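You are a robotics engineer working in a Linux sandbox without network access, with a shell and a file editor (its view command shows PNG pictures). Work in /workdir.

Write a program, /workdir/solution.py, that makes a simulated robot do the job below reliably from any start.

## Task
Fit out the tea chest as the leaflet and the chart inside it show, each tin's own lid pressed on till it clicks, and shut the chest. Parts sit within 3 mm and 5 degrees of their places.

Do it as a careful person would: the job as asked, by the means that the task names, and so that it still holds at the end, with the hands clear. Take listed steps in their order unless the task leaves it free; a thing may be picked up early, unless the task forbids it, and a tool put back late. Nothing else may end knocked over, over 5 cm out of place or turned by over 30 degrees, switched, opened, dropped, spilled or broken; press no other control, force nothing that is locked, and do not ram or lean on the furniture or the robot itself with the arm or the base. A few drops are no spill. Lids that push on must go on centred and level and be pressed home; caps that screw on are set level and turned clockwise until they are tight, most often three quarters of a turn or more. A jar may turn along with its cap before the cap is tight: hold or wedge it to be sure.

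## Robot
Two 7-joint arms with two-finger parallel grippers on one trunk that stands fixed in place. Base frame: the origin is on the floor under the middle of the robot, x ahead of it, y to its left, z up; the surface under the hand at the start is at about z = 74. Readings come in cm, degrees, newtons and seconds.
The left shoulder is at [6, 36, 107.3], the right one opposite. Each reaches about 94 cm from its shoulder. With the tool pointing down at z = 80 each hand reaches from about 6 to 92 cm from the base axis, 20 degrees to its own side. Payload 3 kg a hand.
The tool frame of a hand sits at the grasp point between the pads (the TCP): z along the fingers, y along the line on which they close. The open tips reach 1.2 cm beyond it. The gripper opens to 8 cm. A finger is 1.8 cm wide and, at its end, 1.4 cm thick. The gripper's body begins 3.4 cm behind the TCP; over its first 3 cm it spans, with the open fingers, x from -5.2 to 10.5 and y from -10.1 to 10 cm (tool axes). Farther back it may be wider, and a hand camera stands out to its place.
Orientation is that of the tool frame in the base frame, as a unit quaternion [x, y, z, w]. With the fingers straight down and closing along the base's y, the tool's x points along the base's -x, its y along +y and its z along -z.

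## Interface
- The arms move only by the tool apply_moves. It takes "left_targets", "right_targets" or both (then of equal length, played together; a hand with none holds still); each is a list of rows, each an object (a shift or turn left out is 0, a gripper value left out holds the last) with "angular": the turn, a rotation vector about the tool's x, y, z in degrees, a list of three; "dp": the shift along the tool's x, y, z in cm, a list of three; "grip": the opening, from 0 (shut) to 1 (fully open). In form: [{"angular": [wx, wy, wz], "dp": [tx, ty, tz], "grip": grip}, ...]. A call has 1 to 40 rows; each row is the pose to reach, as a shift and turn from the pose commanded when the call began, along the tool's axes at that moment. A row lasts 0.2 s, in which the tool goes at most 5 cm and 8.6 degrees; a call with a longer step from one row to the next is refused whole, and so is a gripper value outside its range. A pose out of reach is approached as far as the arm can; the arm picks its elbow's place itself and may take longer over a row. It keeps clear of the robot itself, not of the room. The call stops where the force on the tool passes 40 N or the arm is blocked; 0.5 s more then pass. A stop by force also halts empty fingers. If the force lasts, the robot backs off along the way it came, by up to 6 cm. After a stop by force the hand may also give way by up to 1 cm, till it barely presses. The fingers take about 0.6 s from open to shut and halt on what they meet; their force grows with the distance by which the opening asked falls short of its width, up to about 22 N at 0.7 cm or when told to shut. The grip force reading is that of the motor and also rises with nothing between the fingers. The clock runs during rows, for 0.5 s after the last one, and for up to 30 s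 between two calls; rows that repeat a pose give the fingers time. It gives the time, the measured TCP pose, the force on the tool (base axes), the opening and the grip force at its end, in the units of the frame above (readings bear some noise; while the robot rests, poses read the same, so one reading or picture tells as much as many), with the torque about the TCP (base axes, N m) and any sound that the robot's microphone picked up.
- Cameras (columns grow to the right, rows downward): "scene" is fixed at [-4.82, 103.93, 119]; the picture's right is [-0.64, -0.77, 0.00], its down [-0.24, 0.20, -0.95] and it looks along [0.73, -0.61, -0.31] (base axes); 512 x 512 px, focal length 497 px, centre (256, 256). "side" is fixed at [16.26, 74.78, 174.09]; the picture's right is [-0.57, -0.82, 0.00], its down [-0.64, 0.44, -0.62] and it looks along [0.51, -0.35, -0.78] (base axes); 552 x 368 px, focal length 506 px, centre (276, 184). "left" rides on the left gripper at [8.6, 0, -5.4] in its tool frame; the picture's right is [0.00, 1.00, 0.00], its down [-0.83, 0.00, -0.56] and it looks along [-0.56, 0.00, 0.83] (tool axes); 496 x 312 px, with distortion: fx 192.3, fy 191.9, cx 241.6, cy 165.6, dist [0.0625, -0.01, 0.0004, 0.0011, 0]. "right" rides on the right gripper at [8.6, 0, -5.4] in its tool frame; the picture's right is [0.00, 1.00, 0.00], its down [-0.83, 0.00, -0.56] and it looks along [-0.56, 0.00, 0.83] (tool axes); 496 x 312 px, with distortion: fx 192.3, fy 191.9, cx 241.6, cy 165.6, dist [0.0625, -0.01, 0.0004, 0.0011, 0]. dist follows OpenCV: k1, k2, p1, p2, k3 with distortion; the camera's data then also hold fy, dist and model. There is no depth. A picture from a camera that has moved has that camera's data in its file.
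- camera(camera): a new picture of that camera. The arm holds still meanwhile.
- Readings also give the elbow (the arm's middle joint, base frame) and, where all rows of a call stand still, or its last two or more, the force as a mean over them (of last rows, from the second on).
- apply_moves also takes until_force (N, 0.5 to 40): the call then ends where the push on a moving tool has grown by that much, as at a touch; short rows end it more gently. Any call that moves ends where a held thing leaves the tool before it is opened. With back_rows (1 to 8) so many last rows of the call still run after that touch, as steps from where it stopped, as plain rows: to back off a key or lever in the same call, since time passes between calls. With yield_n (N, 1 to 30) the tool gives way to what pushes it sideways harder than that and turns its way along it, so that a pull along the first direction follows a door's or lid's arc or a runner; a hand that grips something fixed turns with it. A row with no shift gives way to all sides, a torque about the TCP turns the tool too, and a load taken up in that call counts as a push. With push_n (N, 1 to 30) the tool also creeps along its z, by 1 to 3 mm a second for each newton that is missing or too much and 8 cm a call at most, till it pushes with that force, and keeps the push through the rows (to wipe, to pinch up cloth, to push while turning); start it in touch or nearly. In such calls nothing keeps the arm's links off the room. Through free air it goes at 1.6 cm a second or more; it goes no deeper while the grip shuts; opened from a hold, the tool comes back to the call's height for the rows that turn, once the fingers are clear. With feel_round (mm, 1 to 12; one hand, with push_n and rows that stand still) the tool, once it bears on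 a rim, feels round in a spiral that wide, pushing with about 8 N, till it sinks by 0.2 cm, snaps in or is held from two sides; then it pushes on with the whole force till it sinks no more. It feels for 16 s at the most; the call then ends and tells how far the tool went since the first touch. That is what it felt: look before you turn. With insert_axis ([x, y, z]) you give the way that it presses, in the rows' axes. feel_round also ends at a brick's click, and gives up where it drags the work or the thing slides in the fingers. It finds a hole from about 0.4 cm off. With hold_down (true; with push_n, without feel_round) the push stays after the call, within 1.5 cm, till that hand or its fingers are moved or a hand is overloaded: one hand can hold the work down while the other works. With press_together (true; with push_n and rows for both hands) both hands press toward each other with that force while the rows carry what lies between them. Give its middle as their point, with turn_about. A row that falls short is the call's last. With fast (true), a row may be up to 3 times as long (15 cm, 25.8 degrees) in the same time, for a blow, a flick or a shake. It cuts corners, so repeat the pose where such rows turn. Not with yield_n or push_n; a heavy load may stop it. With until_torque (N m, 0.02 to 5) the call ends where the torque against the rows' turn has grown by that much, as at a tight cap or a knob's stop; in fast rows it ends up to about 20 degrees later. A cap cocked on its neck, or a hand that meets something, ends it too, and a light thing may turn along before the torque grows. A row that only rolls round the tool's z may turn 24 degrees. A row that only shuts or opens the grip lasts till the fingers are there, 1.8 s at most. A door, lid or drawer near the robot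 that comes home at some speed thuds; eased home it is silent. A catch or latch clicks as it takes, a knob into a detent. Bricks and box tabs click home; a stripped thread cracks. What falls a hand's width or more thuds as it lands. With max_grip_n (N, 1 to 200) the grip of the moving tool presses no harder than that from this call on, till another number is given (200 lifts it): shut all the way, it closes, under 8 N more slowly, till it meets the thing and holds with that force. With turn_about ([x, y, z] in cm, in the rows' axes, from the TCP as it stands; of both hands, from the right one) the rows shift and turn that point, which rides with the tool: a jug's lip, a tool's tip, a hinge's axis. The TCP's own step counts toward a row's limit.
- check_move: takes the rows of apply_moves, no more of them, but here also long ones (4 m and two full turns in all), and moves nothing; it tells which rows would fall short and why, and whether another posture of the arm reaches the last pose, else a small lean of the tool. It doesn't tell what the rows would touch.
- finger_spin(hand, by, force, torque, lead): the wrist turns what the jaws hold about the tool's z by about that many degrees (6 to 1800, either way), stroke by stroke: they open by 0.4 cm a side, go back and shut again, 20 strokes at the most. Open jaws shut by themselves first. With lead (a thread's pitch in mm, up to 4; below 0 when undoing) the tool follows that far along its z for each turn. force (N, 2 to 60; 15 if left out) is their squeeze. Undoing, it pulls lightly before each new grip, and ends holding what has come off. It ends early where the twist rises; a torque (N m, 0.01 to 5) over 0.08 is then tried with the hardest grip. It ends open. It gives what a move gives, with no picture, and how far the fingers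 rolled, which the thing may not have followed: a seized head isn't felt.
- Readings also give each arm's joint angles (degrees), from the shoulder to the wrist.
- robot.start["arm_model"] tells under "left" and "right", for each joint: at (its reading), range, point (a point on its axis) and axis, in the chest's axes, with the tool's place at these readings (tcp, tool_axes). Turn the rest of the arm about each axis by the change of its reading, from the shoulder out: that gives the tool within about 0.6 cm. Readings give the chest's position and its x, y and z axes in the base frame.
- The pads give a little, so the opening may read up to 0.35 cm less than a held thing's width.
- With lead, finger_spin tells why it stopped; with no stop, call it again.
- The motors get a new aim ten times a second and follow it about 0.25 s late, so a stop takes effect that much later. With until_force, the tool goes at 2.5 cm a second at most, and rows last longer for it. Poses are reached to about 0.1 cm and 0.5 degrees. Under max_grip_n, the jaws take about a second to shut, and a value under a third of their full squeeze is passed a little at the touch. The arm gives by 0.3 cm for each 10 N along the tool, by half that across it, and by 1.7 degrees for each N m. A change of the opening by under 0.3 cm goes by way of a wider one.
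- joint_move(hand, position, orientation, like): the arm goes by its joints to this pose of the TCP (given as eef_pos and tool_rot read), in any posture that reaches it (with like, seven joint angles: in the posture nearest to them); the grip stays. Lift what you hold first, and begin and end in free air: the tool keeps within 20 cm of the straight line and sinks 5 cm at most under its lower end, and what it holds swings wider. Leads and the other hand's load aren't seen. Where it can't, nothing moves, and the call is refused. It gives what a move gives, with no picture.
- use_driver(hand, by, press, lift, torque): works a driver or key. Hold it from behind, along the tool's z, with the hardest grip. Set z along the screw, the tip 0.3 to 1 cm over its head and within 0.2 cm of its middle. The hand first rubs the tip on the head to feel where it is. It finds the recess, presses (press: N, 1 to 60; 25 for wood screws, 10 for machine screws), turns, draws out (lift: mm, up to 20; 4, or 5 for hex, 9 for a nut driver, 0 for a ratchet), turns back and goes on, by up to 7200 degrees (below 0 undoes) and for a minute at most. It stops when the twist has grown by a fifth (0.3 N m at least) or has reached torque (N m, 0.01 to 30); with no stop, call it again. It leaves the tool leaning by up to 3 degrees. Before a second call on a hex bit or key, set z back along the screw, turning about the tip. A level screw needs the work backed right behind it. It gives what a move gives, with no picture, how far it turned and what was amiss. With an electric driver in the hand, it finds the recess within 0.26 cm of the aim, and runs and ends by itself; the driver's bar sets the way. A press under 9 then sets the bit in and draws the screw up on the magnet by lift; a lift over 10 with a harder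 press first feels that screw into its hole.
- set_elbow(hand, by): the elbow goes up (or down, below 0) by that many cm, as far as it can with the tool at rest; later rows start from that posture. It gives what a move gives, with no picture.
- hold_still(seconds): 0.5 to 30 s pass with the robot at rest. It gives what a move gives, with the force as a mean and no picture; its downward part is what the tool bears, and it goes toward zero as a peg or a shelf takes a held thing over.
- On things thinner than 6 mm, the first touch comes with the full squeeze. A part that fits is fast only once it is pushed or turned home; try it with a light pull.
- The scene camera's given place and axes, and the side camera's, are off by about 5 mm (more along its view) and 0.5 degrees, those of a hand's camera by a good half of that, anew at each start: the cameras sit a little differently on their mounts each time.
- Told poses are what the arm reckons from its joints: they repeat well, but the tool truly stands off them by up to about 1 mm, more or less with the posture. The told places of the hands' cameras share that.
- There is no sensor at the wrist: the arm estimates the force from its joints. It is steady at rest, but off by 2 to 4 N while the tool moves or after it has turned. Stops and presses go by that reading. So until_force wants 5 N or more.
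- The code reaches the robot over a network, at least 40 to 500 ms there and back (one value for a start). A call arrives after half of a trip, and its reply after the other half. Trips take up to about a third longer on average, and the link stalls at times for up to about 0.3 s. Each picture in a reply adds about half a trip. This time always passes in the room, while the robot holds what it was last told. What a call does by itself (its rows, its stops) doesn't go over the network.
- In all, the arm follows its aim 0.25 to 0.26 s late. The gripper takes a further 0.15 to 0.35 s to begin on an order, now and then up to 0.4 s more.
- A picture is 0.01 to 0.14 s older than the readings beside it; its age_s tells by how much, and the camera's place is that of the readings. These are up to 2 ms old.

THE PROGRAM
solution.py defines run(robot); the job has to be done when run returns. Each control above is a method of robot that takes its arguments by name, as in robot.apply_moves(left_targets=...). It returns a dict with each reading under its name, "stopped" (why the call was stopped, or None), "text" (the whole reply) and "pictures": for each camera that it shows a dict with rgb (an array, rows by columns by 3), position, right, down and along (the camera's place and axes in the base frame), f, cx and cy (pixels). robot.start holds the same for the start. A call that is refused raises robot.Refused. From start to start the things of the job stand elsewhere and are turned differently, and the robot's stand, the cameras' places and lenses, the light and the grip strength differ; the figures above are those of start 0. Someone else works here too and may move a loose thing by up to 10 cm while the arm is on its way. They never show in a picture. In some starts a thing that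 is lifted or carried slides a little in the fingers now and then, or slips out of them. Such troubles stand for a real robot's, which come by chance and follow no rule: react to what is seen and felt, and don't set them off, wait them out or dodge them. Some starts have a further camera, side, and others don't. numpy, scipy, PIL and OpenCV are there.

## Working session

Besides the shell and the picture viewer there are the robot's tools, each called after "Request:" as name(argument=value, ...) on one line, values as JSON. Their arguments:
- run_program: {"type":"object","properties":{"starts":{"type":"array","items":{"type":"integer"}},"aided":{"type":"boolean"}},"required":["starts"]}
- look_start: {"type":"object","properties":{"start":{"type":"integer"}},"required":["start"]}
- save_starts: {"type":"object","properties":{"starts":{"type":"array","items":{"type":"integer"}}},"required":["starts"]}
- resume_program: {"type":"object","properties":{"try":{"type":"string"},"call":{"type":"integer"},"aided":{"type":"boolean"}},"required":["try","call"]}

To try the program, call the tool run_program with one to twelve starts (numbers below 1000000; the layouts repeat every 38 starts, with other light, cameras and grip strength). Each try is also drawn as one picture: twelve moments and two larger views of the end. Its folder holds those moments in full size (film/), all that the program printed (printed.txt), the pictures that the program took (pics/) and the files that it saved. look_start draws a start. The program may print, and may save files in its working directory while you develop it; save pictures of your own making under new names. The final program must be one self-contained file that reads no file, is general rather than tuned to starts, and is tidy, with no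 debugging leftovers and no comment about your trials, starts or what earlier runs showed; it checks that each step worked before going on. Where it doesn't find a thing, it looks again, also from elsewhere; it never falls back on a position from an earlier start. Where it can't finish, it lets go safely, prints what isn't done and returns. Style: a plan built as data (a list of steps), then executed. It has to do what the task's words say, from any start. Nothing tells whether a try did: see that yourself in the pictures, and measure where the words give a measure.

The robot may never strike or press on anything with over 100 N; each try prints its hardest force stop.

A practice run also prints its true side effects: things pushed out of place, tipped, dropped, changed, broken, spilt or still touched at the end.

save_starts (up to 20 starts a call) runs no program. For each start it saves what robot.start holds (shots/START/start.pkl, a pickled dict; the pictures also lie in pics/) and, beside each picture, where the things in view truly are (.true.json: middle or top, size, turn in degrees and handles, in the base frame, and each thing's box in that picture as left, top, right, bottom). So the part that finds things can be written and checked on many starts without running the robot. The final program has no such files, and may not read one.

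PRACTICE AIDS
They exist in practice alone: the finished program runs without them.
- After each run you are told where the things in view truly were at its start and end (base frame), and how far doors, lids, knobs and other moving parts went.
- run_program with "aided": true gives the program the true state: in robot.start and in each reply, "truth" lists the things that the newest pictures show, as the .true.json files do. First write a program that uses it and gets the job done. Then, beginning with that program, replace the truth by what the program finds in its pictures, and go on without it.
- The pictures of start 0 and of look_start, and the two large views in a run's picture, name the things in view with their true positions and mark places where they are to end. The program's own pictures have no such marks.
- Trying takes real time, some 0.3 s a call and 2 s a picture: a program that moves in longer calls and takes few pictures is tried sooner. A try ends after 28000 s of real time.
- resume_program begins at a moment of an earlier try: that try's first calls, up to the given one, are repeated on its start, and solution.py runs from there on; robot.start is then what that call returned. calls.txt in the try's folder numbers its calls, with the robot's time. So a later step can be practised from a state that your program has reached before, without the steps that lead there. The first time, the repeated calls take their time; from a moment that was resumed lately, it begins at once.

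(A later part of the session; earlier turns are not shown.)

```bash
cd /workdir; ls; cat mk.py; cat src/p1_core.py src/p2_hand.py
```

```text
ba.py
ba_r.py
camlib.py
crop.py
dev.py
lib0.py
lib1.py
meas1.py
meas2.py
meas3.py
meas4.py
meas5.py
meas6.py
mk.py
mk.sh
mont.py
pics
reach.py
runs
sf.py
shots
solution.py
src
start0
summ.py
t1.py
t2.py
t3.py
t4.py
t5.py
tmp
tracing.py
# mk.py [final] [resume=TRY:STEP] [stop=STEP] [tail=FILE]
import glob,sys,pickle
o=dict(a.split('=') if '=' in a else (a,1) for a in sys.argv[1:])
s='\n\n'.join(open(f).read() for f in sorted(glob.glob('/workdir/src/p*.py')))
if 'final' not in o:
    r=None
    if 'resume' in o:
        t,i=o['resume'].split(':'); st=pickle.load(open(glob.glob(f'/workdir/runs/{t}/**/states.pkl',recursive=True)[0],'rb'))[int(i)]
        r=(int(i),pickle.dumps(st)); print('resume at call',st['call'])
    if 'tail' in o: s+='\n\n'+open(o['tail']).read()
    s+=f"\n\n_RESUME={r!r}\n_STOP={o.get('stop')}\n"+open('/workdir/tracing.py').read()
open('/workdir/solution.py','w').write(s); compile(s,'s','exec')
import colorsys
import copy
from dataclasses import dataclass

import cv2
import numpy as np
from scipy.optimize import linear_sum_assignment
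from scipy.spatial.transform import Rotation

X, Y, Z = np.eye(3)


# ------------------------------------------------------------------ geometry

def unit(v):
    v = np.asarray(v, float)
    return v / np.linalg.norm(v, axis=-1, keepdims=True)


def turn(axis, degrees):
    return Rotation.from_rotvec(unit(axis) * np.radians(degrees)).as_matrix()


def wrap(degrees, period=360.0):
    return (degrees + period / 2) % period - period / 2


class Pose:
    """A rigid frame: origin p and axes R."""

    def __init__(self, p=(0, 0, 0), R=np.eye(3)):
        self.p, self.R = np.array(p, float), R

    @staticmethod
    def flat(x, y, z, yaw=0.0):
        return Pose((x, y, z), turn(Z, yaw))

    def __call__(self, points):
        return np.asarray(points, float) @ self.R.T + self.p

    def __mul__(self, other):
        return Pose(self(other.p), self.R @ other.R)

    def inverse(self):
        return Pose(-self.R.T @ self.p, self.R.T)

    def moved(self, shift):
        return Pose(self.p + shift, self.R)

    def nudged(self, step):
        """Shifted (cm) and turned (degrees) along and about its own axes."""
        return self * Pose(step[:3], Rotation.from_rotvec(step[3:], degrees=True).as_matrix())

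    def spin(self):
        return Rotation.from_matrix(self.R).as_rotvec(degrees=True)

    @property
    def yaw(self):
        return np.degrees(np.arctan2(self.R[1, 0], self.R[0, 0]))

    @property
    def heading(self):
        """The yaw of a tool pose, as tool() takes it."""
        return np.degrees(np.arctan2(-self.R[0, 1], self.R[1, 1]))

    @property
    def tilt(self):
        return np.degrees(np.arccos(np.clip(self.R[2, 2], -1, 1)))


def tool(point, yaw=0.0, pitch=0.0):
    """Fingers down and camera towards the robot, then turned by yaw.
    A positive pitch points the fingers away from the camera's side."""
    return Pose(point, turn(Z, yaw) @ np.diag([-1.0, 1.0, -1.0]) @ turn(Y, -pitch))


def between(start, end, step):
    """Poses along the straight way, at most step cm and twice as many degrees apart."""
    way = start.inverse() * end
    n = int(max(np.linalg.norm(way.p) / step, np.linalg.norm(way.spin()) / (2 * step))) + 1
    return [start.nudged(np.r_[way.p, way.spin()] * (i + 1) / n) for i in range(n)]


def corners(low, high):
    return np.array([[x, y, z] for x in (low[0], high[0]) for y in (low[1], high[1])
                     for z in (low[2], high[2])], float)


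# ------------------------------------------------------------------- pictures

class View:
    """A hand camera's picture with its lens and the state of the hand."""

    def __init__(self, picture, hand):
        self.hand, self.tool, self.opening = hand, hand.pose, hand.opening
        self.rgb = np.asarray(picture["rgb"], np.float32)
        self.smooth = cv2.GaussianBlur(self.rgb, (0, 0), 0.7)
        u, _, v = np.linalg.svd(np.array([picture[k] for k in ("right", "down", "along")], float).T)
        self.told = Pose(picture["position"], u @ v)
        self.focal = np.array([picture["f"], picture.get("fy", picture["f"])])
        self.centre = np.array([picture["cx"], picture["cy"]]) - 0.5
        self.dist = np.array(picture.get("dist", np.zeros(5)), float)
        self.free = self.without_fingers()

    @property
    def camera(self):
        return self.told * self.hand.mount

    def project(self, points):
        q = self.camera.inverse()(points)
        depth = np.maximum(q[..., 2], 0.05)
        x, y = np.clip(q[..., 0] / depth, -1.8, 1.8), np.clip(q[..., 1] / depth, -1.8, 1.8)
        k1, k2, p1, p2, k3 = self.dist
        r2 = x * x + y * y
        gain = 1 + r2 * (k1 + r2 * (k2 + r2 * k3))
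        bent = np.stack([x * gain + 2 * p1 * x * y + p2 * (r2 + 2 * x * x),
                         y * gain + p1 * (r2 + 2 * y * y) + 2 * p2 * x * y], -1)
        return bent * self.focal + self.centre

    def blot(self, mask, points):
        cv2.fillConvexPoly(mask, cv2.convexHull(np.round(self.project(points)).astype(np.int32)), 0)

    def without(self, points):
        """The same view with the body round these points left out."""
        view = copy.copy(self)
        view.free = np.ones_like(self.free)
        self.blot(view.free, points)
        view.free = cv2.erode(view.free, np.ones((7, 7), np.uint8)) * self.free
        return view

    def without_fingers(self):
        mask = np.ones(self.rgb.shape[:2], np.uint8)
        for side in (-1, 1):
            for low, high in (((-1, -0.1, -0.8), (1, 1.5, 1.3)), ((-1.1, 0.6, -1.7), (1.1, 2.2, -0.5)),
                              ((-1.2, 1.0, -3.4), (1.2, 2.8, -1.5))):
                self.blot(mask, self.tool((corners(low, high) + Y * self.opening / 2) * (1, side, 1)))
        mask[[0, -1]], mask[:, [0, -1]] = 0, 0
        return cv2.erode(mask, np.ones((5, 5), np.uint8))

    def sample(self, image, pixels):
        """Values of an image of this view at an array of pixels; zero outside."""
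        flat = pixels.reshape(-1, 2).astype(np.float32)
        padded = np.concatenate([flat, np.zeros((1024 - len(flat) % 1024, 2), np.float32)])
        values = cv2.remap(image, padded.reshape(-1, 1024, 2), None, cv2.INTER_LINEAR)
        return values.reshape(len(padded), -1)[:len(flat)].reshape(pixels.shape[:-1] + image.shape[2:])

    def sees(self, points):
        return self.sample(self.free, self.project(points)) > 0

    def colours(self, points):
        """The colours at those of the points that are in view."""
        return self.sample(self.smooth, self.project(points))[self.sees(points)]


# ------------------------------------------------ fitting outlines to pictures

def line(start, end, bright, signed=True, step=0.4):
    """Edge samples, one a row: place, tangent, way to the brighter side, whether that is known."""
    start, end = np.asarray(start, float), np.asarray(end, float)
    n = max(2, int(np.linalg.norm(end - start) / step))
    places = start + np.outer((np.arange(n) + 0.5) / n, end - start)
    return np.hstack([places, np.tile([*unit(end - start), *bright, signed], (n, 1))])


def ring(centre, radius, outward, signed=True, n=40):
    """Samples of a level circle; outward is 1 where it is brighter outside, -1 where inside."""
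    a = np.arange(n) * 2 * np.pi / n
    out = np.stack([np.cos(a), np.sin(a), 0 * a], 1)
    return np.hstack([centre + radius * out, np.cross(Z, out), outward * out, np.full((n, 1), signed)])


def placed(edges, pose):
    return np.hstack([pose(edges[:, :3]), edges[:, 3:6] @ pose.R.T, edges[:, 6:9] @ pose.R.T, edges[:, 9:]])


def box_edges(low, high, eye):
    """Yields start, end and the two faces' normals, each with whether it faces the eye."""
    bounds = np.array([low, high], float)
    for along in range(3):
        i, j = (k for k in range(3) if k != along)
        for a in (0, 1):
            for b in (0, 1):
                ends = bounds.copy()
                ends[:, i], ends[:, j] = bounds[a, i], bounds[b, j]
                normals = np.eye(3)[i] * (2 * a - 1), np.eye(3)[j] * (2 * b - 1)
                yield ends[0], ends[1], [(n, n @ unit(eye - ends.mean(0))) for n in normals]


@dataclass
class Fit:
    pose: Pose
    support: float      # share of the samples in view that lie on an edge
    count: int          # number of those that do


def match(view, edges, span, image):
    """Looks across each sample, up to span pixels, for the edge in the image.
    Gives the samples in view, the pixels found, the way across, and whether an edge is there."""
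    edges = edges[view.sees(edges[:, :3])]
    if not len(edges):
        return edges, np.zeros((0, 2)), np.zeros((0, 2)), np.zeros(0, bool)
    at = view.project(edges[:, :3])
    along = unit(view.project(edges[:, :3] + 0.02 * edges[:, 3:6]) - at + 1e-9)
    across = along[:, ::-1] * (1, -1)
    brighter = view.project(edges[:, :3] + 0.02 * edges[:, 6:9]) - at
    across *= np.where(np.sum(across * brighter, 1) < 0, -1, 1)[:, None]
    steps = np.arange(-span - 1.5, span + 1.6, 0.5)
    grid = (at[:, None, None] + steps[:, None, None] * across[:, None, None]
            + np.array([-1.0, 0, 1])[:, None] * along[:, None, None])
    profile = view.sample(image, grid).mean(2).reshape(len(at), len(steps), -1)
    slope, steps = (profile[:, 4:] - profile[:, :-4]) / 2, steps[2:-2]
    strength = np.where(edges[:, 9:] > 0, slope.mean(2), np.sqrt((slope ** 2).mean(2)))
    left, mid, right = strength[:, :-2], strength[:, 1:-1], strength[:, 2:]
    peaks = np.where((mid >= left) & (mid > right), mid, 0)
    best = np.argmax(peaks / (1 + (steps[1:-1] / span) ** 2), 1)
    row = np.arange(len(at)), best
    shift = 0.25 * (right[row] - left[row]) / np.maximum(2 * mid[row] - left[row] - right[row], 1e-6)
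    found = at + (steps[1:-1][best] + np.clip(shift, -0.5, 0.5))[:, None] * across
    return edges, found, across, (peaks[row] > MIN_EDGE) & (view.sample(view.free, found) > 0)


MIN_EDGE = 1.6


def fit(views, outline, pose, sigma, spans=(5, 3, 2, 2), image=lambda view: view.smooth, calibrate=False):
    """Moves pose until outline(eye) lies on the edges in the views. sigma tells how far the pose
    may be off along and about its axes. With calibrate, the camera's mount is fitted along."""
    hand, sigma = views[0].hand, np.array([*sigma, *(MOUNT_SIGMA if calibrate else [0] * 6)], float)
    free, first, mount = sigma > 0, pose, hand.mount
    images, x = [image(view) for view in views], np.zeros(np.count_nonzero(sigma))

    def apply(x):
        step = np.zeros(12)
        step[free] = x * sigma[free]
        hand.mount = mount.nudged(step[6:])
        return first.nudged(step[:6])

    def misses(x):
        now = apply(x)
        return np.concatenate([np.sum((view.project(now(places)) - found) * across, 1)
                               for view, places, found, across in pairs])

    for span in spans:
        pairs, seen, back = [], 0, pose.inverse()
        for view, values in zip(views, images):
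            edges, found, across, ok = match(view, placed(outline(back(view.camera.p)), pose), span, values)
            pairs.append((view, back(edges[ok, :3]), found[ok], across[ok]))
            seen += len(edges)
        for _ in range(4):
            miss = misses(x)
            slopes = np.stack([misses(x + 1e-3 * e) - miss for e in np.eye(len(x))], 1) / 1e-3
            weighted = slopes.T / (1 + (miss / (0.22 * span)) ** 2) ** 2
            x = x - np.linalg.solve(weighted @ slopes + np.eye(len(x)), weighted @ miss + x)
        pose = apply(x)
    count = np.count_nonzero(np.abs(misses(x)) < 1.0)
    return Fit(pose, count / max(seen, 1), count)


MOUNT_SIGMA = (0.5, 0.5, 0.7, 0.5, 0.5, 0.5)
# ---------------------------------------------------------------------- hands

class Hand:
    """One arm with its gripper and camera."""

    def __init__(self, robot, side):
        self.robot, self.side, self.mount = robot, side, Pose()
        self.shoulder = np.add(robot.start["chest position"], (6, 36 if side == "left" else -36, 0))
        self.read(robot.start)

    def read(self, reply):
        self.pose = Pose(reply[f"{self.side}_eef_pos"],
                         Rotation.from_quat(reply[f"{self.side}_tool_rot"]).as_matrix())
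        self.opening = reply[f"{self.side}_grip_width"]
        self.force = np.array(reply[f"{self.side}_wrist_force"], float)
        self.stopped, self.text = reply["stopped"], reply["text"]

    def play(self, rows, **options):
        self.read(self.robot.apply_moves(**{f"{self.side}_targets": rows}, **options))
        return not self.stopped

    def move(self, *goals, opening=None, step=4.0, **options):
        """Goes through the goals in straight lines, step cm a row. Tells whether it got through."""
        poses = [self.pose]
        for goal in goals:
            poses += between(poses[-1], goal, step)
        grip = {} if opening is None else {"grip": opening / 8}
        for first in range(1, len(poses), 40):
            ways = [self.pose.inverse() * pose for pose in poses[first:first + 40]]
            if not self.play([{"dp": w.p.tolist(), "angular": w.spin().tolist(), **grip} for w in ways], **options):
                return False
        return True

    def settle(self, goal):
        """Takes out what a move has left of its way."""
        for _ in range(3):
            miss = self.pose.inverse() * goal
            if np.linalg.norm(miss.p) < 0.04 and np.linalg.norm(miss.spin()) < 0.25:
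                break
            self.move(goal, step=1.0)

    def grip(self, opening, **options):
        self.play([{"grip": opening / 8}], **options)

    def look(self):
        return View(self.robot.camera(camera=self.side)["pictures"][self.side], self)

    def spare_reach(self, pose):
        """How much farther (cm) the arm could stretch at this pose."""
        wrist = pose((0, 0, -20.7)) - self.shoulder
        along = wrist @ pose.R[:, 2]
        return 71.2 - np.hypot(along, np.sqrt(wrist @ wrist - along ** 2) - 8.8)
```

```bash
cd /workdir; cat src/p3_shapes.py src/p4_things.py
```

```text
# ------------------------------------------------------- searching the table

AREA = np.array([[40.0, -35.0], [100.0, 85.0]])
DENSITY = 3     # grid points per cm


def edge_field(views, z, low, high):
    """The edges of a level plane on a grid: strength and twice the direction as complex numbers."""
    xs, ys = (np.arange(a, b, 1 / DENSITY) for a, b in zip(low, high))
    grid = np.stack([*np.meshgrid(xs, ys, indexing="ij"), np.full((len(xs), len(ys)), z)], -1)
    total, weight = 0, 0.5
    for view in views:
        pixels = view.project(grid)
        plane = cv2.GaussianBlur(view.sample(view.smooth, pixels), (0, 0), 0.6)
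        dx, dy = np.gradient(plane, axis=(0, 1))
        slope = dx + 1j * dy
        seen = cv2.erode(view.sample(view.free, pixels), np.ones((3, 3), np.uint8))
        near = seen * np.clip(unit(view.camera.p - grid)[..., 2], 0, 1) ** 2
        total = total + near * (slope ** 2).sum(2) / ((np.abs(slope) ** 2).sum(2) + 80)
        weight = weight + near
    return total / weight


def search(views, edges, z, yaws=(0,), area=AREA, count=4):
    """The likeliest upright poses at height z for a thing with these level edges."""
    edges = edges[np.abs(edges[:, 5]) < 0.1]
    pad = int(np.linalg.norm(edges[:, :2], axis=1).max()) + 1
    heights = edges[:, 2].round(2)
    fields = {h: edge_field(views, z + h, area[0] - pad, area[1] + pad) for h in set(heights)}
    rows, columns = ((area[1] - area[0]) * DENSITY).astype(int)
    scores = np.zeros((len(yaws), rows, columns), np.float32)
    for score, yaw in zip(scores, yaws):
        for h, (x, y, _, tx, ty, *_) in zip(heights, placed(edges, Pose.flat(0, 0, 0, yaw))):
            i, j = round((x + pad) * DENSITY), round((y + pad) * DENSITY)
            score -= (fields[h][i:i + rows, j:j + columns] * complex(tx, -ty) ** 2).real
    best = scores.max(0)
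    peaks = np.argwhere(best == cv2.dilate(best, np.ones((3 * DENSITY, 3 * DENSITY), np.uint8)))
    peaks = sorted(peaks, key=lambda ij: -best[tuple(ij)])[:count]
    return [Pose.flat(*(area[0] + ij / DENSITY), z, yaws[scores[:, ij[0], ij[1]].argmax()]) for ij in peaks]


# ---------------------------------------------------- the things and their shapes

# The chest's frame lies on the table under its middle, with x towards the hinge.
CHEST_HALF = (6.92, 13.07)
RIM, LINER, FLOOR = 5.4, 5.19, 1.1
LINER_HALF = (5.83, 12.09)
CELL = 6.2
HINGE = (7.05, 0, 5.45)
COVER_OPEN = 103.7
COVER_LOW, COVER_HIGH = (-13.85, -13.07, 0.05), (-0.16, 13.07, 3.22)
CHART_DEPTH = 2.75
CHART_DISCS = {(row, column): (-up, (1.5 - column) * 5.91, CHART_DEPTH)
               for row, up in enumerate((10.53, 4.92)) for column in range(4)}


def cover_frame(angle):
    return Pose(HINGE, turn(Y, angle))


def chest_outline(eye):
    (x, y), (inner_x, inner_y), edges = CHEST_HALF, LINER_HALF, []
    for start, end, ((n1, facing1), (n2, facing2)) in box_edges((-x, -y, 0.23), (x, y, RIM), eye):
        if min(start[0], end[0]) > 0 and start[1] != end[1]:
            continue
        if (facing1 > 0) != (facing2 > 0):
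            edges.append(line(start, end, n1 + n2, step=0.7))
        elif facing1 > 0 and n2[2] > 0:
            edges.append(line(start, end, -n1, step=0.7))
    for k in range(4):
        low = (k - 2) * CELL + 0.7
        edges.append(line((inner_x, low, LINER), (inner_x, low + CELL - 1.4, LINER), X, step=0.7))
    for side in (-1, 1):
        if eye[1] * side < inner_y - 2:
            for low in (-5.2, 0.7):
                edges.append(line((low, side * inner_y, LINER), (low + 4.5, side * inner_y, LINER), side * Y, step=0.7))
    return np.vstack(edges)


def cover_outline(eye):
    edges = []
    for start, end, ((n1, facing1), (n2, facing2)) in box_edges(COVER_LOW, COVER_HIGH, eye):
        if (facing1 > 0) != (facing2 > 0) and min(start[0], end[0]) < -1:
            edges.append(line(start, end, n1 + n2, step=0.7))
    if eye[2] < -4:
        edges += [ring(centre, 1.48, 1, n=16) for centre in CHART_DISCS.values()]
        edges.append(line((-1.28, -11, CHART_DEPTH), (-1.28, 11, CHART_DEPTH), -X, step=0.7))
    return np.vstack(edges)


def open_chest_outline(angle):
    cover = cover_frame(angle)
    return lambda eye: np.vstack([chest_outline(eye), placed(cover_outline(cover.inverse()(eye)), cover)])


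def rectangle(x, y, z):
    points = np.array([(-x, -y, z), (x, -y, z), (x, y, z), (-x, y, z)])
    return np.vstack([line(a, b, unit(a + b - 2 * z * Z), step=0.8) for a, b in zip(points, np.roll(points, 1, 0))])


def block(low, high, step):
    """Points all over the faces of a box."""
    axes = [np.linspace(a, b, int(np.ceil((b - a) / step)) + 1) for a, b in zip(low, high)]
    points = np.stack(np.meshgrid(*axes), -1).reshape(-1, 3)
    return points[np.any(np.isclose(points, low) | np.isclose(points, high), 1)]


@dataclass(frozen=True)
class Box:
    low: tuple
    high: tuple

    def gap(self, points):
        return np.max(np.maximum(self.low - points, points - self.high), -1)


@dataclass(frozen=True)
class Round:
    """A turned thing; its frame lies in the middle of its foot."""
    height: float
    radius: float
    top: tuple          # radius and height of the top's edge
    rings: tuple        # the same for the edges that show on the near side
    walls: tuple        # radius, lower and upper end of its straight parts

    def gap(self, points):
        return np.maximum(np.hypot(points[..., 0], points[..., 1]) - self.radius,
                          np.abs(points[..., 2] - self.height / 2) - self.height / 2)

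    def points(self):
        return np.vstack([ring(Z * z, self.radius, 1, n=16)[:, :3] for z in (0, self.height)])

    def template(self):
        return np.vstack([ring(Z * z, r, 1, n=24) for r, z in (self.top, *self.rings)])

    def outline(self, eye, hidden=0.0):
        """The edges above the height hidden."""
        edges, reach = [ring(Z * self.top[1], self.top[0], 1, False)], np.hypot(*eye[:2])
        for r, z in self.rings:
            samples = ring(Z * z, r, 1, False)
            edges.append(samples[samples[:, 6:8] @ eye[:2] > r + 0.15 * reach])
        for r, low, high in self.walls:
            if reach > 1.5 * r:
                for side in (-1, 1):
                    out = turn(Z, side * np.degrees(np.arccos(r / reach))) @ unit(eye * (1, 1, 0))
                    edges.append(line(r * out + Z * low, r * out + Z * high, out, False, step=0.3))
        edges = np.vstack(edges)
        return edges[edges[:, 2] >= hidden]


@dataclass(frozen=True)
class Plate:
    """A divider; its frame lies in the middle of its lower edge, with y along it."""
    length: float
    slots: tuple        # where its upper edge is slotted
    offset: float       # how far from its middle it is gripped
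    height: float = 4.0
    radius: float = 0.3

    def bounds(self, hidden=0.0):
        return (-self.radius, -self.length / 2, hidden), (self.radius, self.length / 2, self.height)

    def gap(self, points):
        return Box(*self.bounds()).gap(points)

    def points(self):
        return block(*self.bounds(), 2.0)

    def template(self):
        return rectangle(self.radius, self.length / 2, self.height)

    def outline(self, eye, hidden=0.0):
        """The edges above the height hidden."""
        edges = []
        for start, end, ((n1, facing1), (n2, facing2)) in box_edges(*self.bounds(hidden), eye):
            step = 0.3 if start[1] == end[1] else 0.5
            if (facing1 > 0) != (facing2 > 0) and not (hidden and end[2] == hidden):
                edges.append(line(start, end, n1 + n2, False, step))
            elif facing1 > 0.3 and n2[2] > 0 and facing2 > 0.3:
                edges.append(line(start, end, n2, True, step))
        for middle in self.slots:
            if abs(eye[0]) > 2 * abs(eye[1] - middle):
                for side in (-1, 1):
                    x, y = -self.radius * np.sign(eye[0] * side * (eye[1] - middle)), middle + 0.35 * side
                    edges.append(line((x, y, 2.4), (x, y, 3.7), Y, False, 0.3))
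        return np.vstack(edges)


TIN = Round(6.2, 2.5, (2.19, 6.25), ((2.27, 4.94), (2.5, 0.11)), ((2.52, 0.4, 4.8),))
JAR = Round(6.4, 2.4, (2.27, 6.4), ((2.27, 5.32), (2.35, 0.22)), ((2.37, 0.6, 4.2),))
INFUSER = Round(6.6, 2.5, (2.37, 6.61), ((2.28, 4.88),), ((2.49, 5.5, 6.4), (2.25, 0.8, 4.0)))
LID = Round(1.4, 2.65, (2.62, 1.35), ((2.59, 0.05),), ((2.6, 0.2, 1.2),))
LONG = Plate(24.9, (-CELL, 0, CELL), 1.7)
SHORT = Plate(12.5, (), 2.0)
CHEST_BOX = Box((-CHEST_HALF[0], -CHEST_HALF[1], 0), (*CHEST_HALF, RIM))
KNOB = np.array([-14.9, 0, 1.3])
COVER_BOXES = [Box((-14.2, -13.4, CHART_DEPTH), (0, 13.4, 3.8)), Box((-14.2, -13.4, 0), (-13.25, 13.4, 3.8)),
               Box((-14.2, 12.5, 0), (0, 13.4, 3.8)), Box((-14.2, -13.4, 0), (0, -12.5, 3.8)),
               Box(KNOB - (0.5, 0.8, 0.8), KNOB + (1.0, 0.8, 0.8))]

# The parts tray's frame lies on the table under its middle, with x towards the long divider.
TRAY_HALF = (15.5, 14.5)
TRAY_TOP = 0.9
RAIL_HEIGHT = 1.0
HOLDERS = {"long divider": (13.73, 0), "first short divider": (3.7, 0),
           "second short divider": (8.73, 7.5), "third short divider": (8.73, -7.5)}

HAND_BODY = np.vstack([block((-1.7, -10.1, -10), (1.7, 10.1, -3.4), 1.2),
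                       block((-2.5, -8.0, -10), (2.5, 8.0, -3.4), 1.5),
                       block((-3.15, -5.0, -10), (3.15, 5.0, -3.4), 1.5),
                       block((-5.2, -1.3, -8), (-3.15, 1.3, -3.4), 1.5),
                       block((6.0, -2.2, -9), (10.3, 2.2, -4.0), 1.2),
                       block((-4.5, -4.5, -22), (4.5, 4.5, -10), 2.3)])
FINGER = np.vstack([block((-0.9, 0, -0.6), (0.9, 1.4, 1.2), 0.6), block((-1.0, 0.9, -3.4), (1.0, 2.5, -1.2), 0.8)])


def hand_points(opening):
    finger = FINGER + Y * opening / 2
    return np.vstack([HAND_BODY, finger, finger * (1, -1, 1)])


def tray_outline(eye):
    return rectangle(*TRAY_HALF, TRAY_TOP)


def stocked_tray_outline(eye):
    edges = [tray_outline(eye)]
    for name, place in HOLDERS.items():
        frame = Pose((*place, TRAY_TOP))
        plate = LONG if name.startswith("long") else SHORT
        edges.append(placed(plate.outline(frame.inverse()(eye), RAIL_HEIGHT + 0.2), frame))
    return np.vstack(edges)
# ------------------------------------------------------- telling things apart

TEAS = {"green": (55, 105, 50), "red": (140, 38, 29), "yellow": (160, 122, 32),
        "blue": (40, 70, 108), "white": (165, 155, 137), "purple": (103, 55, 110)}
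TEA_LEAVES, HONEY, GOLD, STEEL, HOLLOW = (58, 46, 32), (130, 72, 17), (130, 93, 28), (75, 68, 58), (40, 37, 32)


@dataclass(eq=False)
class Thing:
    name: str
    shape: object
    side: tuple = None      # its colours
    top: tuple = None
    label: float = 0.0      # the angle from the middle of its label to either end
    pose: Pose = None       # where it was seen last
    fitted: bool = False


def parts_list():
    things = [Thing(name, LONG if name.startswith("long") else SHORT) for name in HOLDERS]
    things += [Thing(f"{tea} tin", TIN, np.multiply(colour, 0.7), TEA_LEAVES, 60.3 if tea == "white" else 67.3)
               for tea, colour in TEAS.items()]
    things += [Thing("honey jar", JAR, HONEY, GOLD, 61.5), Thing("infuser", INFUSER, STEEL, HOLLOW)]
    things += [Thing(f"{tea} lid", LID, colour, colour) for tea, colour in TEAS.items()]
    return {thing.name: thing for thing in things}


def tint(rgb):
    hue, saturation, value = colorsys.rgb_to_hsv(*np.add(rgb, 0.5))
    return np.array([saturation * np.cos(2 * np.pi * hue), saturation * np.sin(2 * np.pi * hue), 0.12 * np.log(value)])


def unlike(colours, paint):
    """How far the colours seen are from a paint."""
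    return np.linalg.norm(tint(np.median(colours, 0)) - tint(paint)) if len(colours) > 3 else 0.3


def mismatch(views, pose, thing):
    """How far the colours of a turned thing at this pose are from those of the given thing."""
    shape = thing.shape
    top = pose(np.vstack([ring(Z * shape.height, r, 1, n=12)[:, :3] for r in (0.7, 1.5)]))
    wall = placed(np.vstack([ring(Z * z, shape.radius, 1) for z in ((0.7,) if shape is LID else (4.45, 4.7))]), pose)
    sides = [view.colours(wall[np.sum(unit(view.camera.p - wall[:, :3]) * wall[:, 6:9], 1) > 0.4, :3])
             for view in views]
    tops = np.vstack([view.colours(top) for view in views])
    if shape is LID:
        return unlike(tops, thing.top)
    return 0.6 * unlike(np.vstack(sides), thing.side) + 0.4 * unlike(tops, thing.top)


def label_yaw(view, thing):
    """The yaw of a thing whose label faces along its -x, or None where no end of the label shows."""
    pose, plain = thing.pose, thing.name == "white tin"
    way = view.camera.p - pose.p
    angles = np.degrees(np.arctan2(way[1], way[0])) + np.arange(-56, 56.1, 0.5)
    heights = np.arange(1.7, 3.4 if thing.shape is JAR else 3.9, 0.08)
    around = thing.shape.radius * np.stack([np.cos(np.radians(angles)), np.sin(np.radians(angles)), 0 * angles], 1)

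    def band(heights):
        return np.log(view.sample(view.smooth, view.project(pose.p + around + heights[:, None, None] * Z)).min(2) + 8)

    paper = band(heights)
    before, here, after = paper[:, :-16], paper[:, 8:-8], paper[:, 16:]
    marks = np.minimum(before, after) - here if plain else np.abs(after - before) / 4
    score = cv2.GaussianBlur(np.percentile(marks, 35, axis=0)[None], (0, 0), 1.5)[0]
    end = int(score.argmax())
    if score[end] < 0.025 or not 4 < end < len(score) - 5:
        return None
    rough = np.abs(np.diff(band(np.arange(1.0, 4.7, 0.15)), 2, axis=0)).mean(0)
    side = 1 if rough[max(end - 40, 0):end].mean() > rough[end + 16:end + 56].mean() else -1
    return wrap(angles[end + 8] - side * thing.label - 180)
```

```bash
cd /workdir; cat src/p5_cell.py
```

```text
# ------------------------------------------------- the table and what is on it

class Unfinished(Exception):
    """A step can't be done."""


TABLE_GUESS = 74.0
SURVEY = [tool((62, y, 103), 0, -8) for y in (58, 40, 22, 4)]
LOW_SURVEY = [tool((56, y, 94), 0, 8) for y in (-2, 26, 50, 64)]
CHEST_LOOKS = [tool((-6, -4, 20), 45, 0), tool((-8, 0, 19), 0, -10), tool((-8, 0, 11), 0, 25),
               tool((-5, 5, 16), -45, 5), tool((-5, 3, 14), -90, 0)]
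PARKED = tool((40, -18, 105))
CARRY = 8.6     # height over the table of the lowest point of a travelling hand and its load


class Bench:
    """What is known of the table, and how the left hand gets about on it."""

    def __init__(self, robot):
        self.left, self.right = Hand(robot, "left"), Hand(robot, "right")
        self.things = parts_list()
        self.chest = self.tray = self.tray_home = None
        self.angle, self.chart = COVER_OPEN, {}
        self.load = self.in_hand = None

    @property
    def table(self):
        return self.chest.p[2]

    @property
    def cover(self):
        return self.chest * cover_frame(self.angle)

    def held(self):
        return self.left.pose * self.in_hand

    def room(self, poses, opening, but=(), loaded=False):
        """The least gap between the left hand at these poses and anything known."""
        points = hand_points(opening)
        if loaded:
            points = np.vstack([points, self.in_hand(self.load.shape.points())])
        points = np.vstack([pose(points) for pose in poses])
        solids = [(self.cover, box) for box in COVER_BOXES]
        solids += [] if CHEST_BOX in but else [(self.chest, CHEST_BOX)]
        solids += [(thing.pose, thing.shape) for thing in self.things.values()
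                   if thing.pose is not None and thing is not self.load and thing not in but]
        return min(shape.gap(frame.inverse()(points)).min() for frame, shape in solids)

    def travel(self, goal, opening=None):
        """Up, across by the lowest way that is clear of the cover, and down to the goal."""
        hand, loaded = self.left, self.load is not None
        lowest = self.held()(self.load.shape.points())[:, 2].min() if loaded else hand.pose.p[2] - 1.5
        level = self.table + CARRY + hand.pose.p[2] - lowest

        def raised(pose, z):
            return pose.moved(Z * max(z - pose.p[2], 0))

        def forward(pose, x):
            return pose.moved(self.chest.R[:, 0] * min(x - self.chest.inverse()(pose.p)[0], 0))

        def room(poses):
            return self.room(poses, max(hand.opening, opening or 0), loaded=loaded)

        start, end = raised(hand.pose, level), raised(goal, level)
        routes = [[start, end], *([start, forward(start, x), forward(end, x), end] for x in (-4, -9)),
                  [start, raised(start, level + 14), raised(end, level + 14), end]]
        need, rooms = min(1.5, room([start, end]) - 0.1), []
        for route in routes:
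            rooms.append(room([pose for a, b in zip(route, route[1:]) for pose in between(a, b, 2.5)]))
            if rooms[-1] >= need:
                break
        route = [hand.pose, *routes[int(np.argmax(rooms))], goal]
        route = [b for a, b in zip(route, route[1:]) if len(between(a, b, 0.05)) > 1]
        if not hand.move(*route, opening=opening) and not loaded:
            raise Unfinished(f"the left hand was stopped on its way: {hand.stopped}")

    def look_from(self, poses, opening=None):
        """A picture from the first of the poses that is clear and in reach."""
        def fitness(pose):
            return min(self.room([pose, pose.moved(Z * 4)], 8), self.left.spare_reach(pose) + 1.5, 1.5)
        self.travel(max(poses, key=fitness), opening)
        return self.left.look()

    def sweep(self, poses):
        return [self.look_from([pose], 8) for pose in poses]

    # ---- the chest

    def find_chest(self):
        self.right.move(PARKED, opening=8)
        views = []
        for poses in (SURVEY, [pose.moved((-8, -9, 5)) for pose in SURVEY]):
            for pose in poses:
                self.left.move(pose, opening=8)
                views.append(self.left.look())
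            template = np.vstack([rectangle(*CHEST_HALF, RIM), rectangle(*LINER_HALF, LINER)])
            guesses = search(views, template, TABLE_GUESS, np.arange(-90, 90, 3))
            outline = open_chest_outline(self.angle)
            best = max((fit(views, outline, pose, (1, 1, 0.5, 0, 0, 3), (7, 5, 3, 2)) for pose in guesses),
                       key=lambda found: found.support)
            if best.support > 0.5:
                self.chest = fit(views, outline, best.pose, (1, 1, 0.3, 0, 0, 3), (4, 3), calibrate=True).pose
                return views
        raise Unfinished("the chest is not to be seen")

    def calibrate(self, views):
        """Fits the chest and the left camera's mount to views from all round."""
        views = views + self.sweep([self.chest * pose for pose in CHEST_LOOKS])
        outline = open_chest_outline(self.angle)
        self.chest = fit(views, outline, self.chest, (1, 1, 0.3, 0, 0, 3), (8, 6, 4, 3), calibrate=True).pose
        self.travel(self.chest * tool((-1, 0, FLOOR + 2.2)), opening=0.5)
        if not self.left.move(self.left.pose.moved(Z * -2), step=0.15, until_force=5):
            self.chest = self.chest.moved(Z * (self.left.pose.p[2] - 1.2 - FLOOR - self.table))
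        found = fit(views, outline, self.chest, (1, 1, 0, 0, 0, 3), (3, 2, 1.5), calibrate=True)
        self.chest = found.pose
        if found.support < 0.65:
            raise Unfinished("the views of the chest don't agree")
        return views

    def read_chart(self, views):
        items = [thing for thing in self.things.values() if thing.shape in (TIN, JAR, INFUSER)]
        views = [view for view in views if abs(self.chest.inverse()(view.camera.p)[1]) < 16]
        costs = [[unlike(np.vstack([view.colours(self.cover(ring(centre, 0.7, 1, n=12)[:, :3])) for view in views]),
                         thing.side) for thing in items] for centre in CHART_DISCS.values()]
        cells, chosen = linear_sum_assignment(np.square(costs))
        self.chart = {cell: items[k] for cell, k in zip(CHART_DISCS, chosen)}

    def check_chest(self, view):
        """Follows the chest by one picture of the left hand."""
        found = fit([view], open_chest_outline(self.angle), self.chest, (0.5, 0.5, 0, 0, 0, 1.5), (5, 3, 2, 1.5))
        self.chest = found.pose
        return found

    # ---- the loose things

    def stand(self, views, thing, guess):
        """Fits a turned thing upright on the table or on a tray."""
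        loose = fit(views, thing.shape.outline, guess, (0.6, 0.6, 0.4, 0, 0, 0), (5, 3, 2))
        z = self.table + (TRAY_TOP if loose.pose.p[2] > self.table + TRAY_TOP / 2 else 0)
        return fit(views, thing.shape.outline, Pose((*loose.pose.p[:2], z), guess.R), (0.4, 0.4, 0, 0, 0, 0), (3, 2, 1.5))

    def recognise(self, views, things, area=AREA, count=20):
        """Shares out what the views show among these turned things. Gives the pose of each that is found."""
        model = LID if things[0].shape is LID else TIN
        guesses = search(views, model.template(), self.table + TRAY_TOP, area=area, count=count)
        options = []
        for guess in guesses:
            near = sorted(views, key=lambda view: np.linalg.norm(view.camera.p - guess.p))[:3]
            if CHEST_BOX.gap(self.chest.inverse()(guess.p + Z)) < 0 or not any(v.sees(guess.p + Z) for v in near):
                continue
            fits = {thing.shape: thing for thing in things}
            fits = {shape: self.stand(near, thing, guess) for shape, thing in fits.items()}
            best = max(fits.values(), key=lambda found: found.support)
            if best.support > 0.42 and best.count > 25:
                costs = [mismatch(near, fits[thing.shape].pose, thing) + 0.3 * (1 - fits[thing.shape].support)
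                         for thing in things]
                options.append((best.support, best.pose.p, [fits[thing.shape].pose for thing in things], costs))
        options.sort(key=lambda option: -option[0])
        options = [option for i, option in enumerate(options)
                   if all(np.linalg.norm(option[1] - other[1]) > 4 for other in options[:i])]
        costs = np.array([option[3] for option in options]).reshape(-1, len(things))
        return {things[k]: options[i][2][k] for i, k in zip(*linear_sum_assignment(np.minimum(costs, 0.45)))
                if costs[i, k] < 0.45}

    def peers(self, thing):
        """The loose turned things that could be taken for this one, itself included."""
        return [other for other in self.things.values() if isinstance(other.shape, Round) and not other.fitted
                and (other.shape is LID) == (thing.shape is LID)]

    def take_stock(self, views):
        for lids in (False, True):
            things = [thing for thing in self.things.values() if isinstance(thing.shape, Round)
                      and not thing.fitted and (thing.shape is LID) == lids]
            found = self.recognise(views, things) if things else {}
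            for thing in things:
                thing.pose = found.get(thing)

    def find_tray(self, views):
        guesses = search(views, tray_outline(None), self.table, np.arange(-45, 45, 3))
        best = max((fit(views, stocked_tray_outline, pose, (1, 1, 0, 0, 0, 3), (6, 4, 3, 2)) for pose in guesses),
                   key=lambda found: found.support)
        if best.support < 0.4:
            raise Unfinished("the tray with the dividers is not to be seen")
        self.tray = self.tray_home = best.pose
        for name, place in HOLDERS.items():
            self.things[name].pose = self.tray * Pose((*place, TRAY_TOP))

    def follow_tray(self, pose):
        """Takes the tray, and all that stands on it, to be at this pose now."""
        for thing in self.things.values():
            if thing.pose is not None and np.all(np.abs(self.tray.inverse()(thing.pose.p)[:2]) < TRAY_HALF):
                thing.pose = pose * self.tray.inverse() * thing.pose
        self.tray = pose
```

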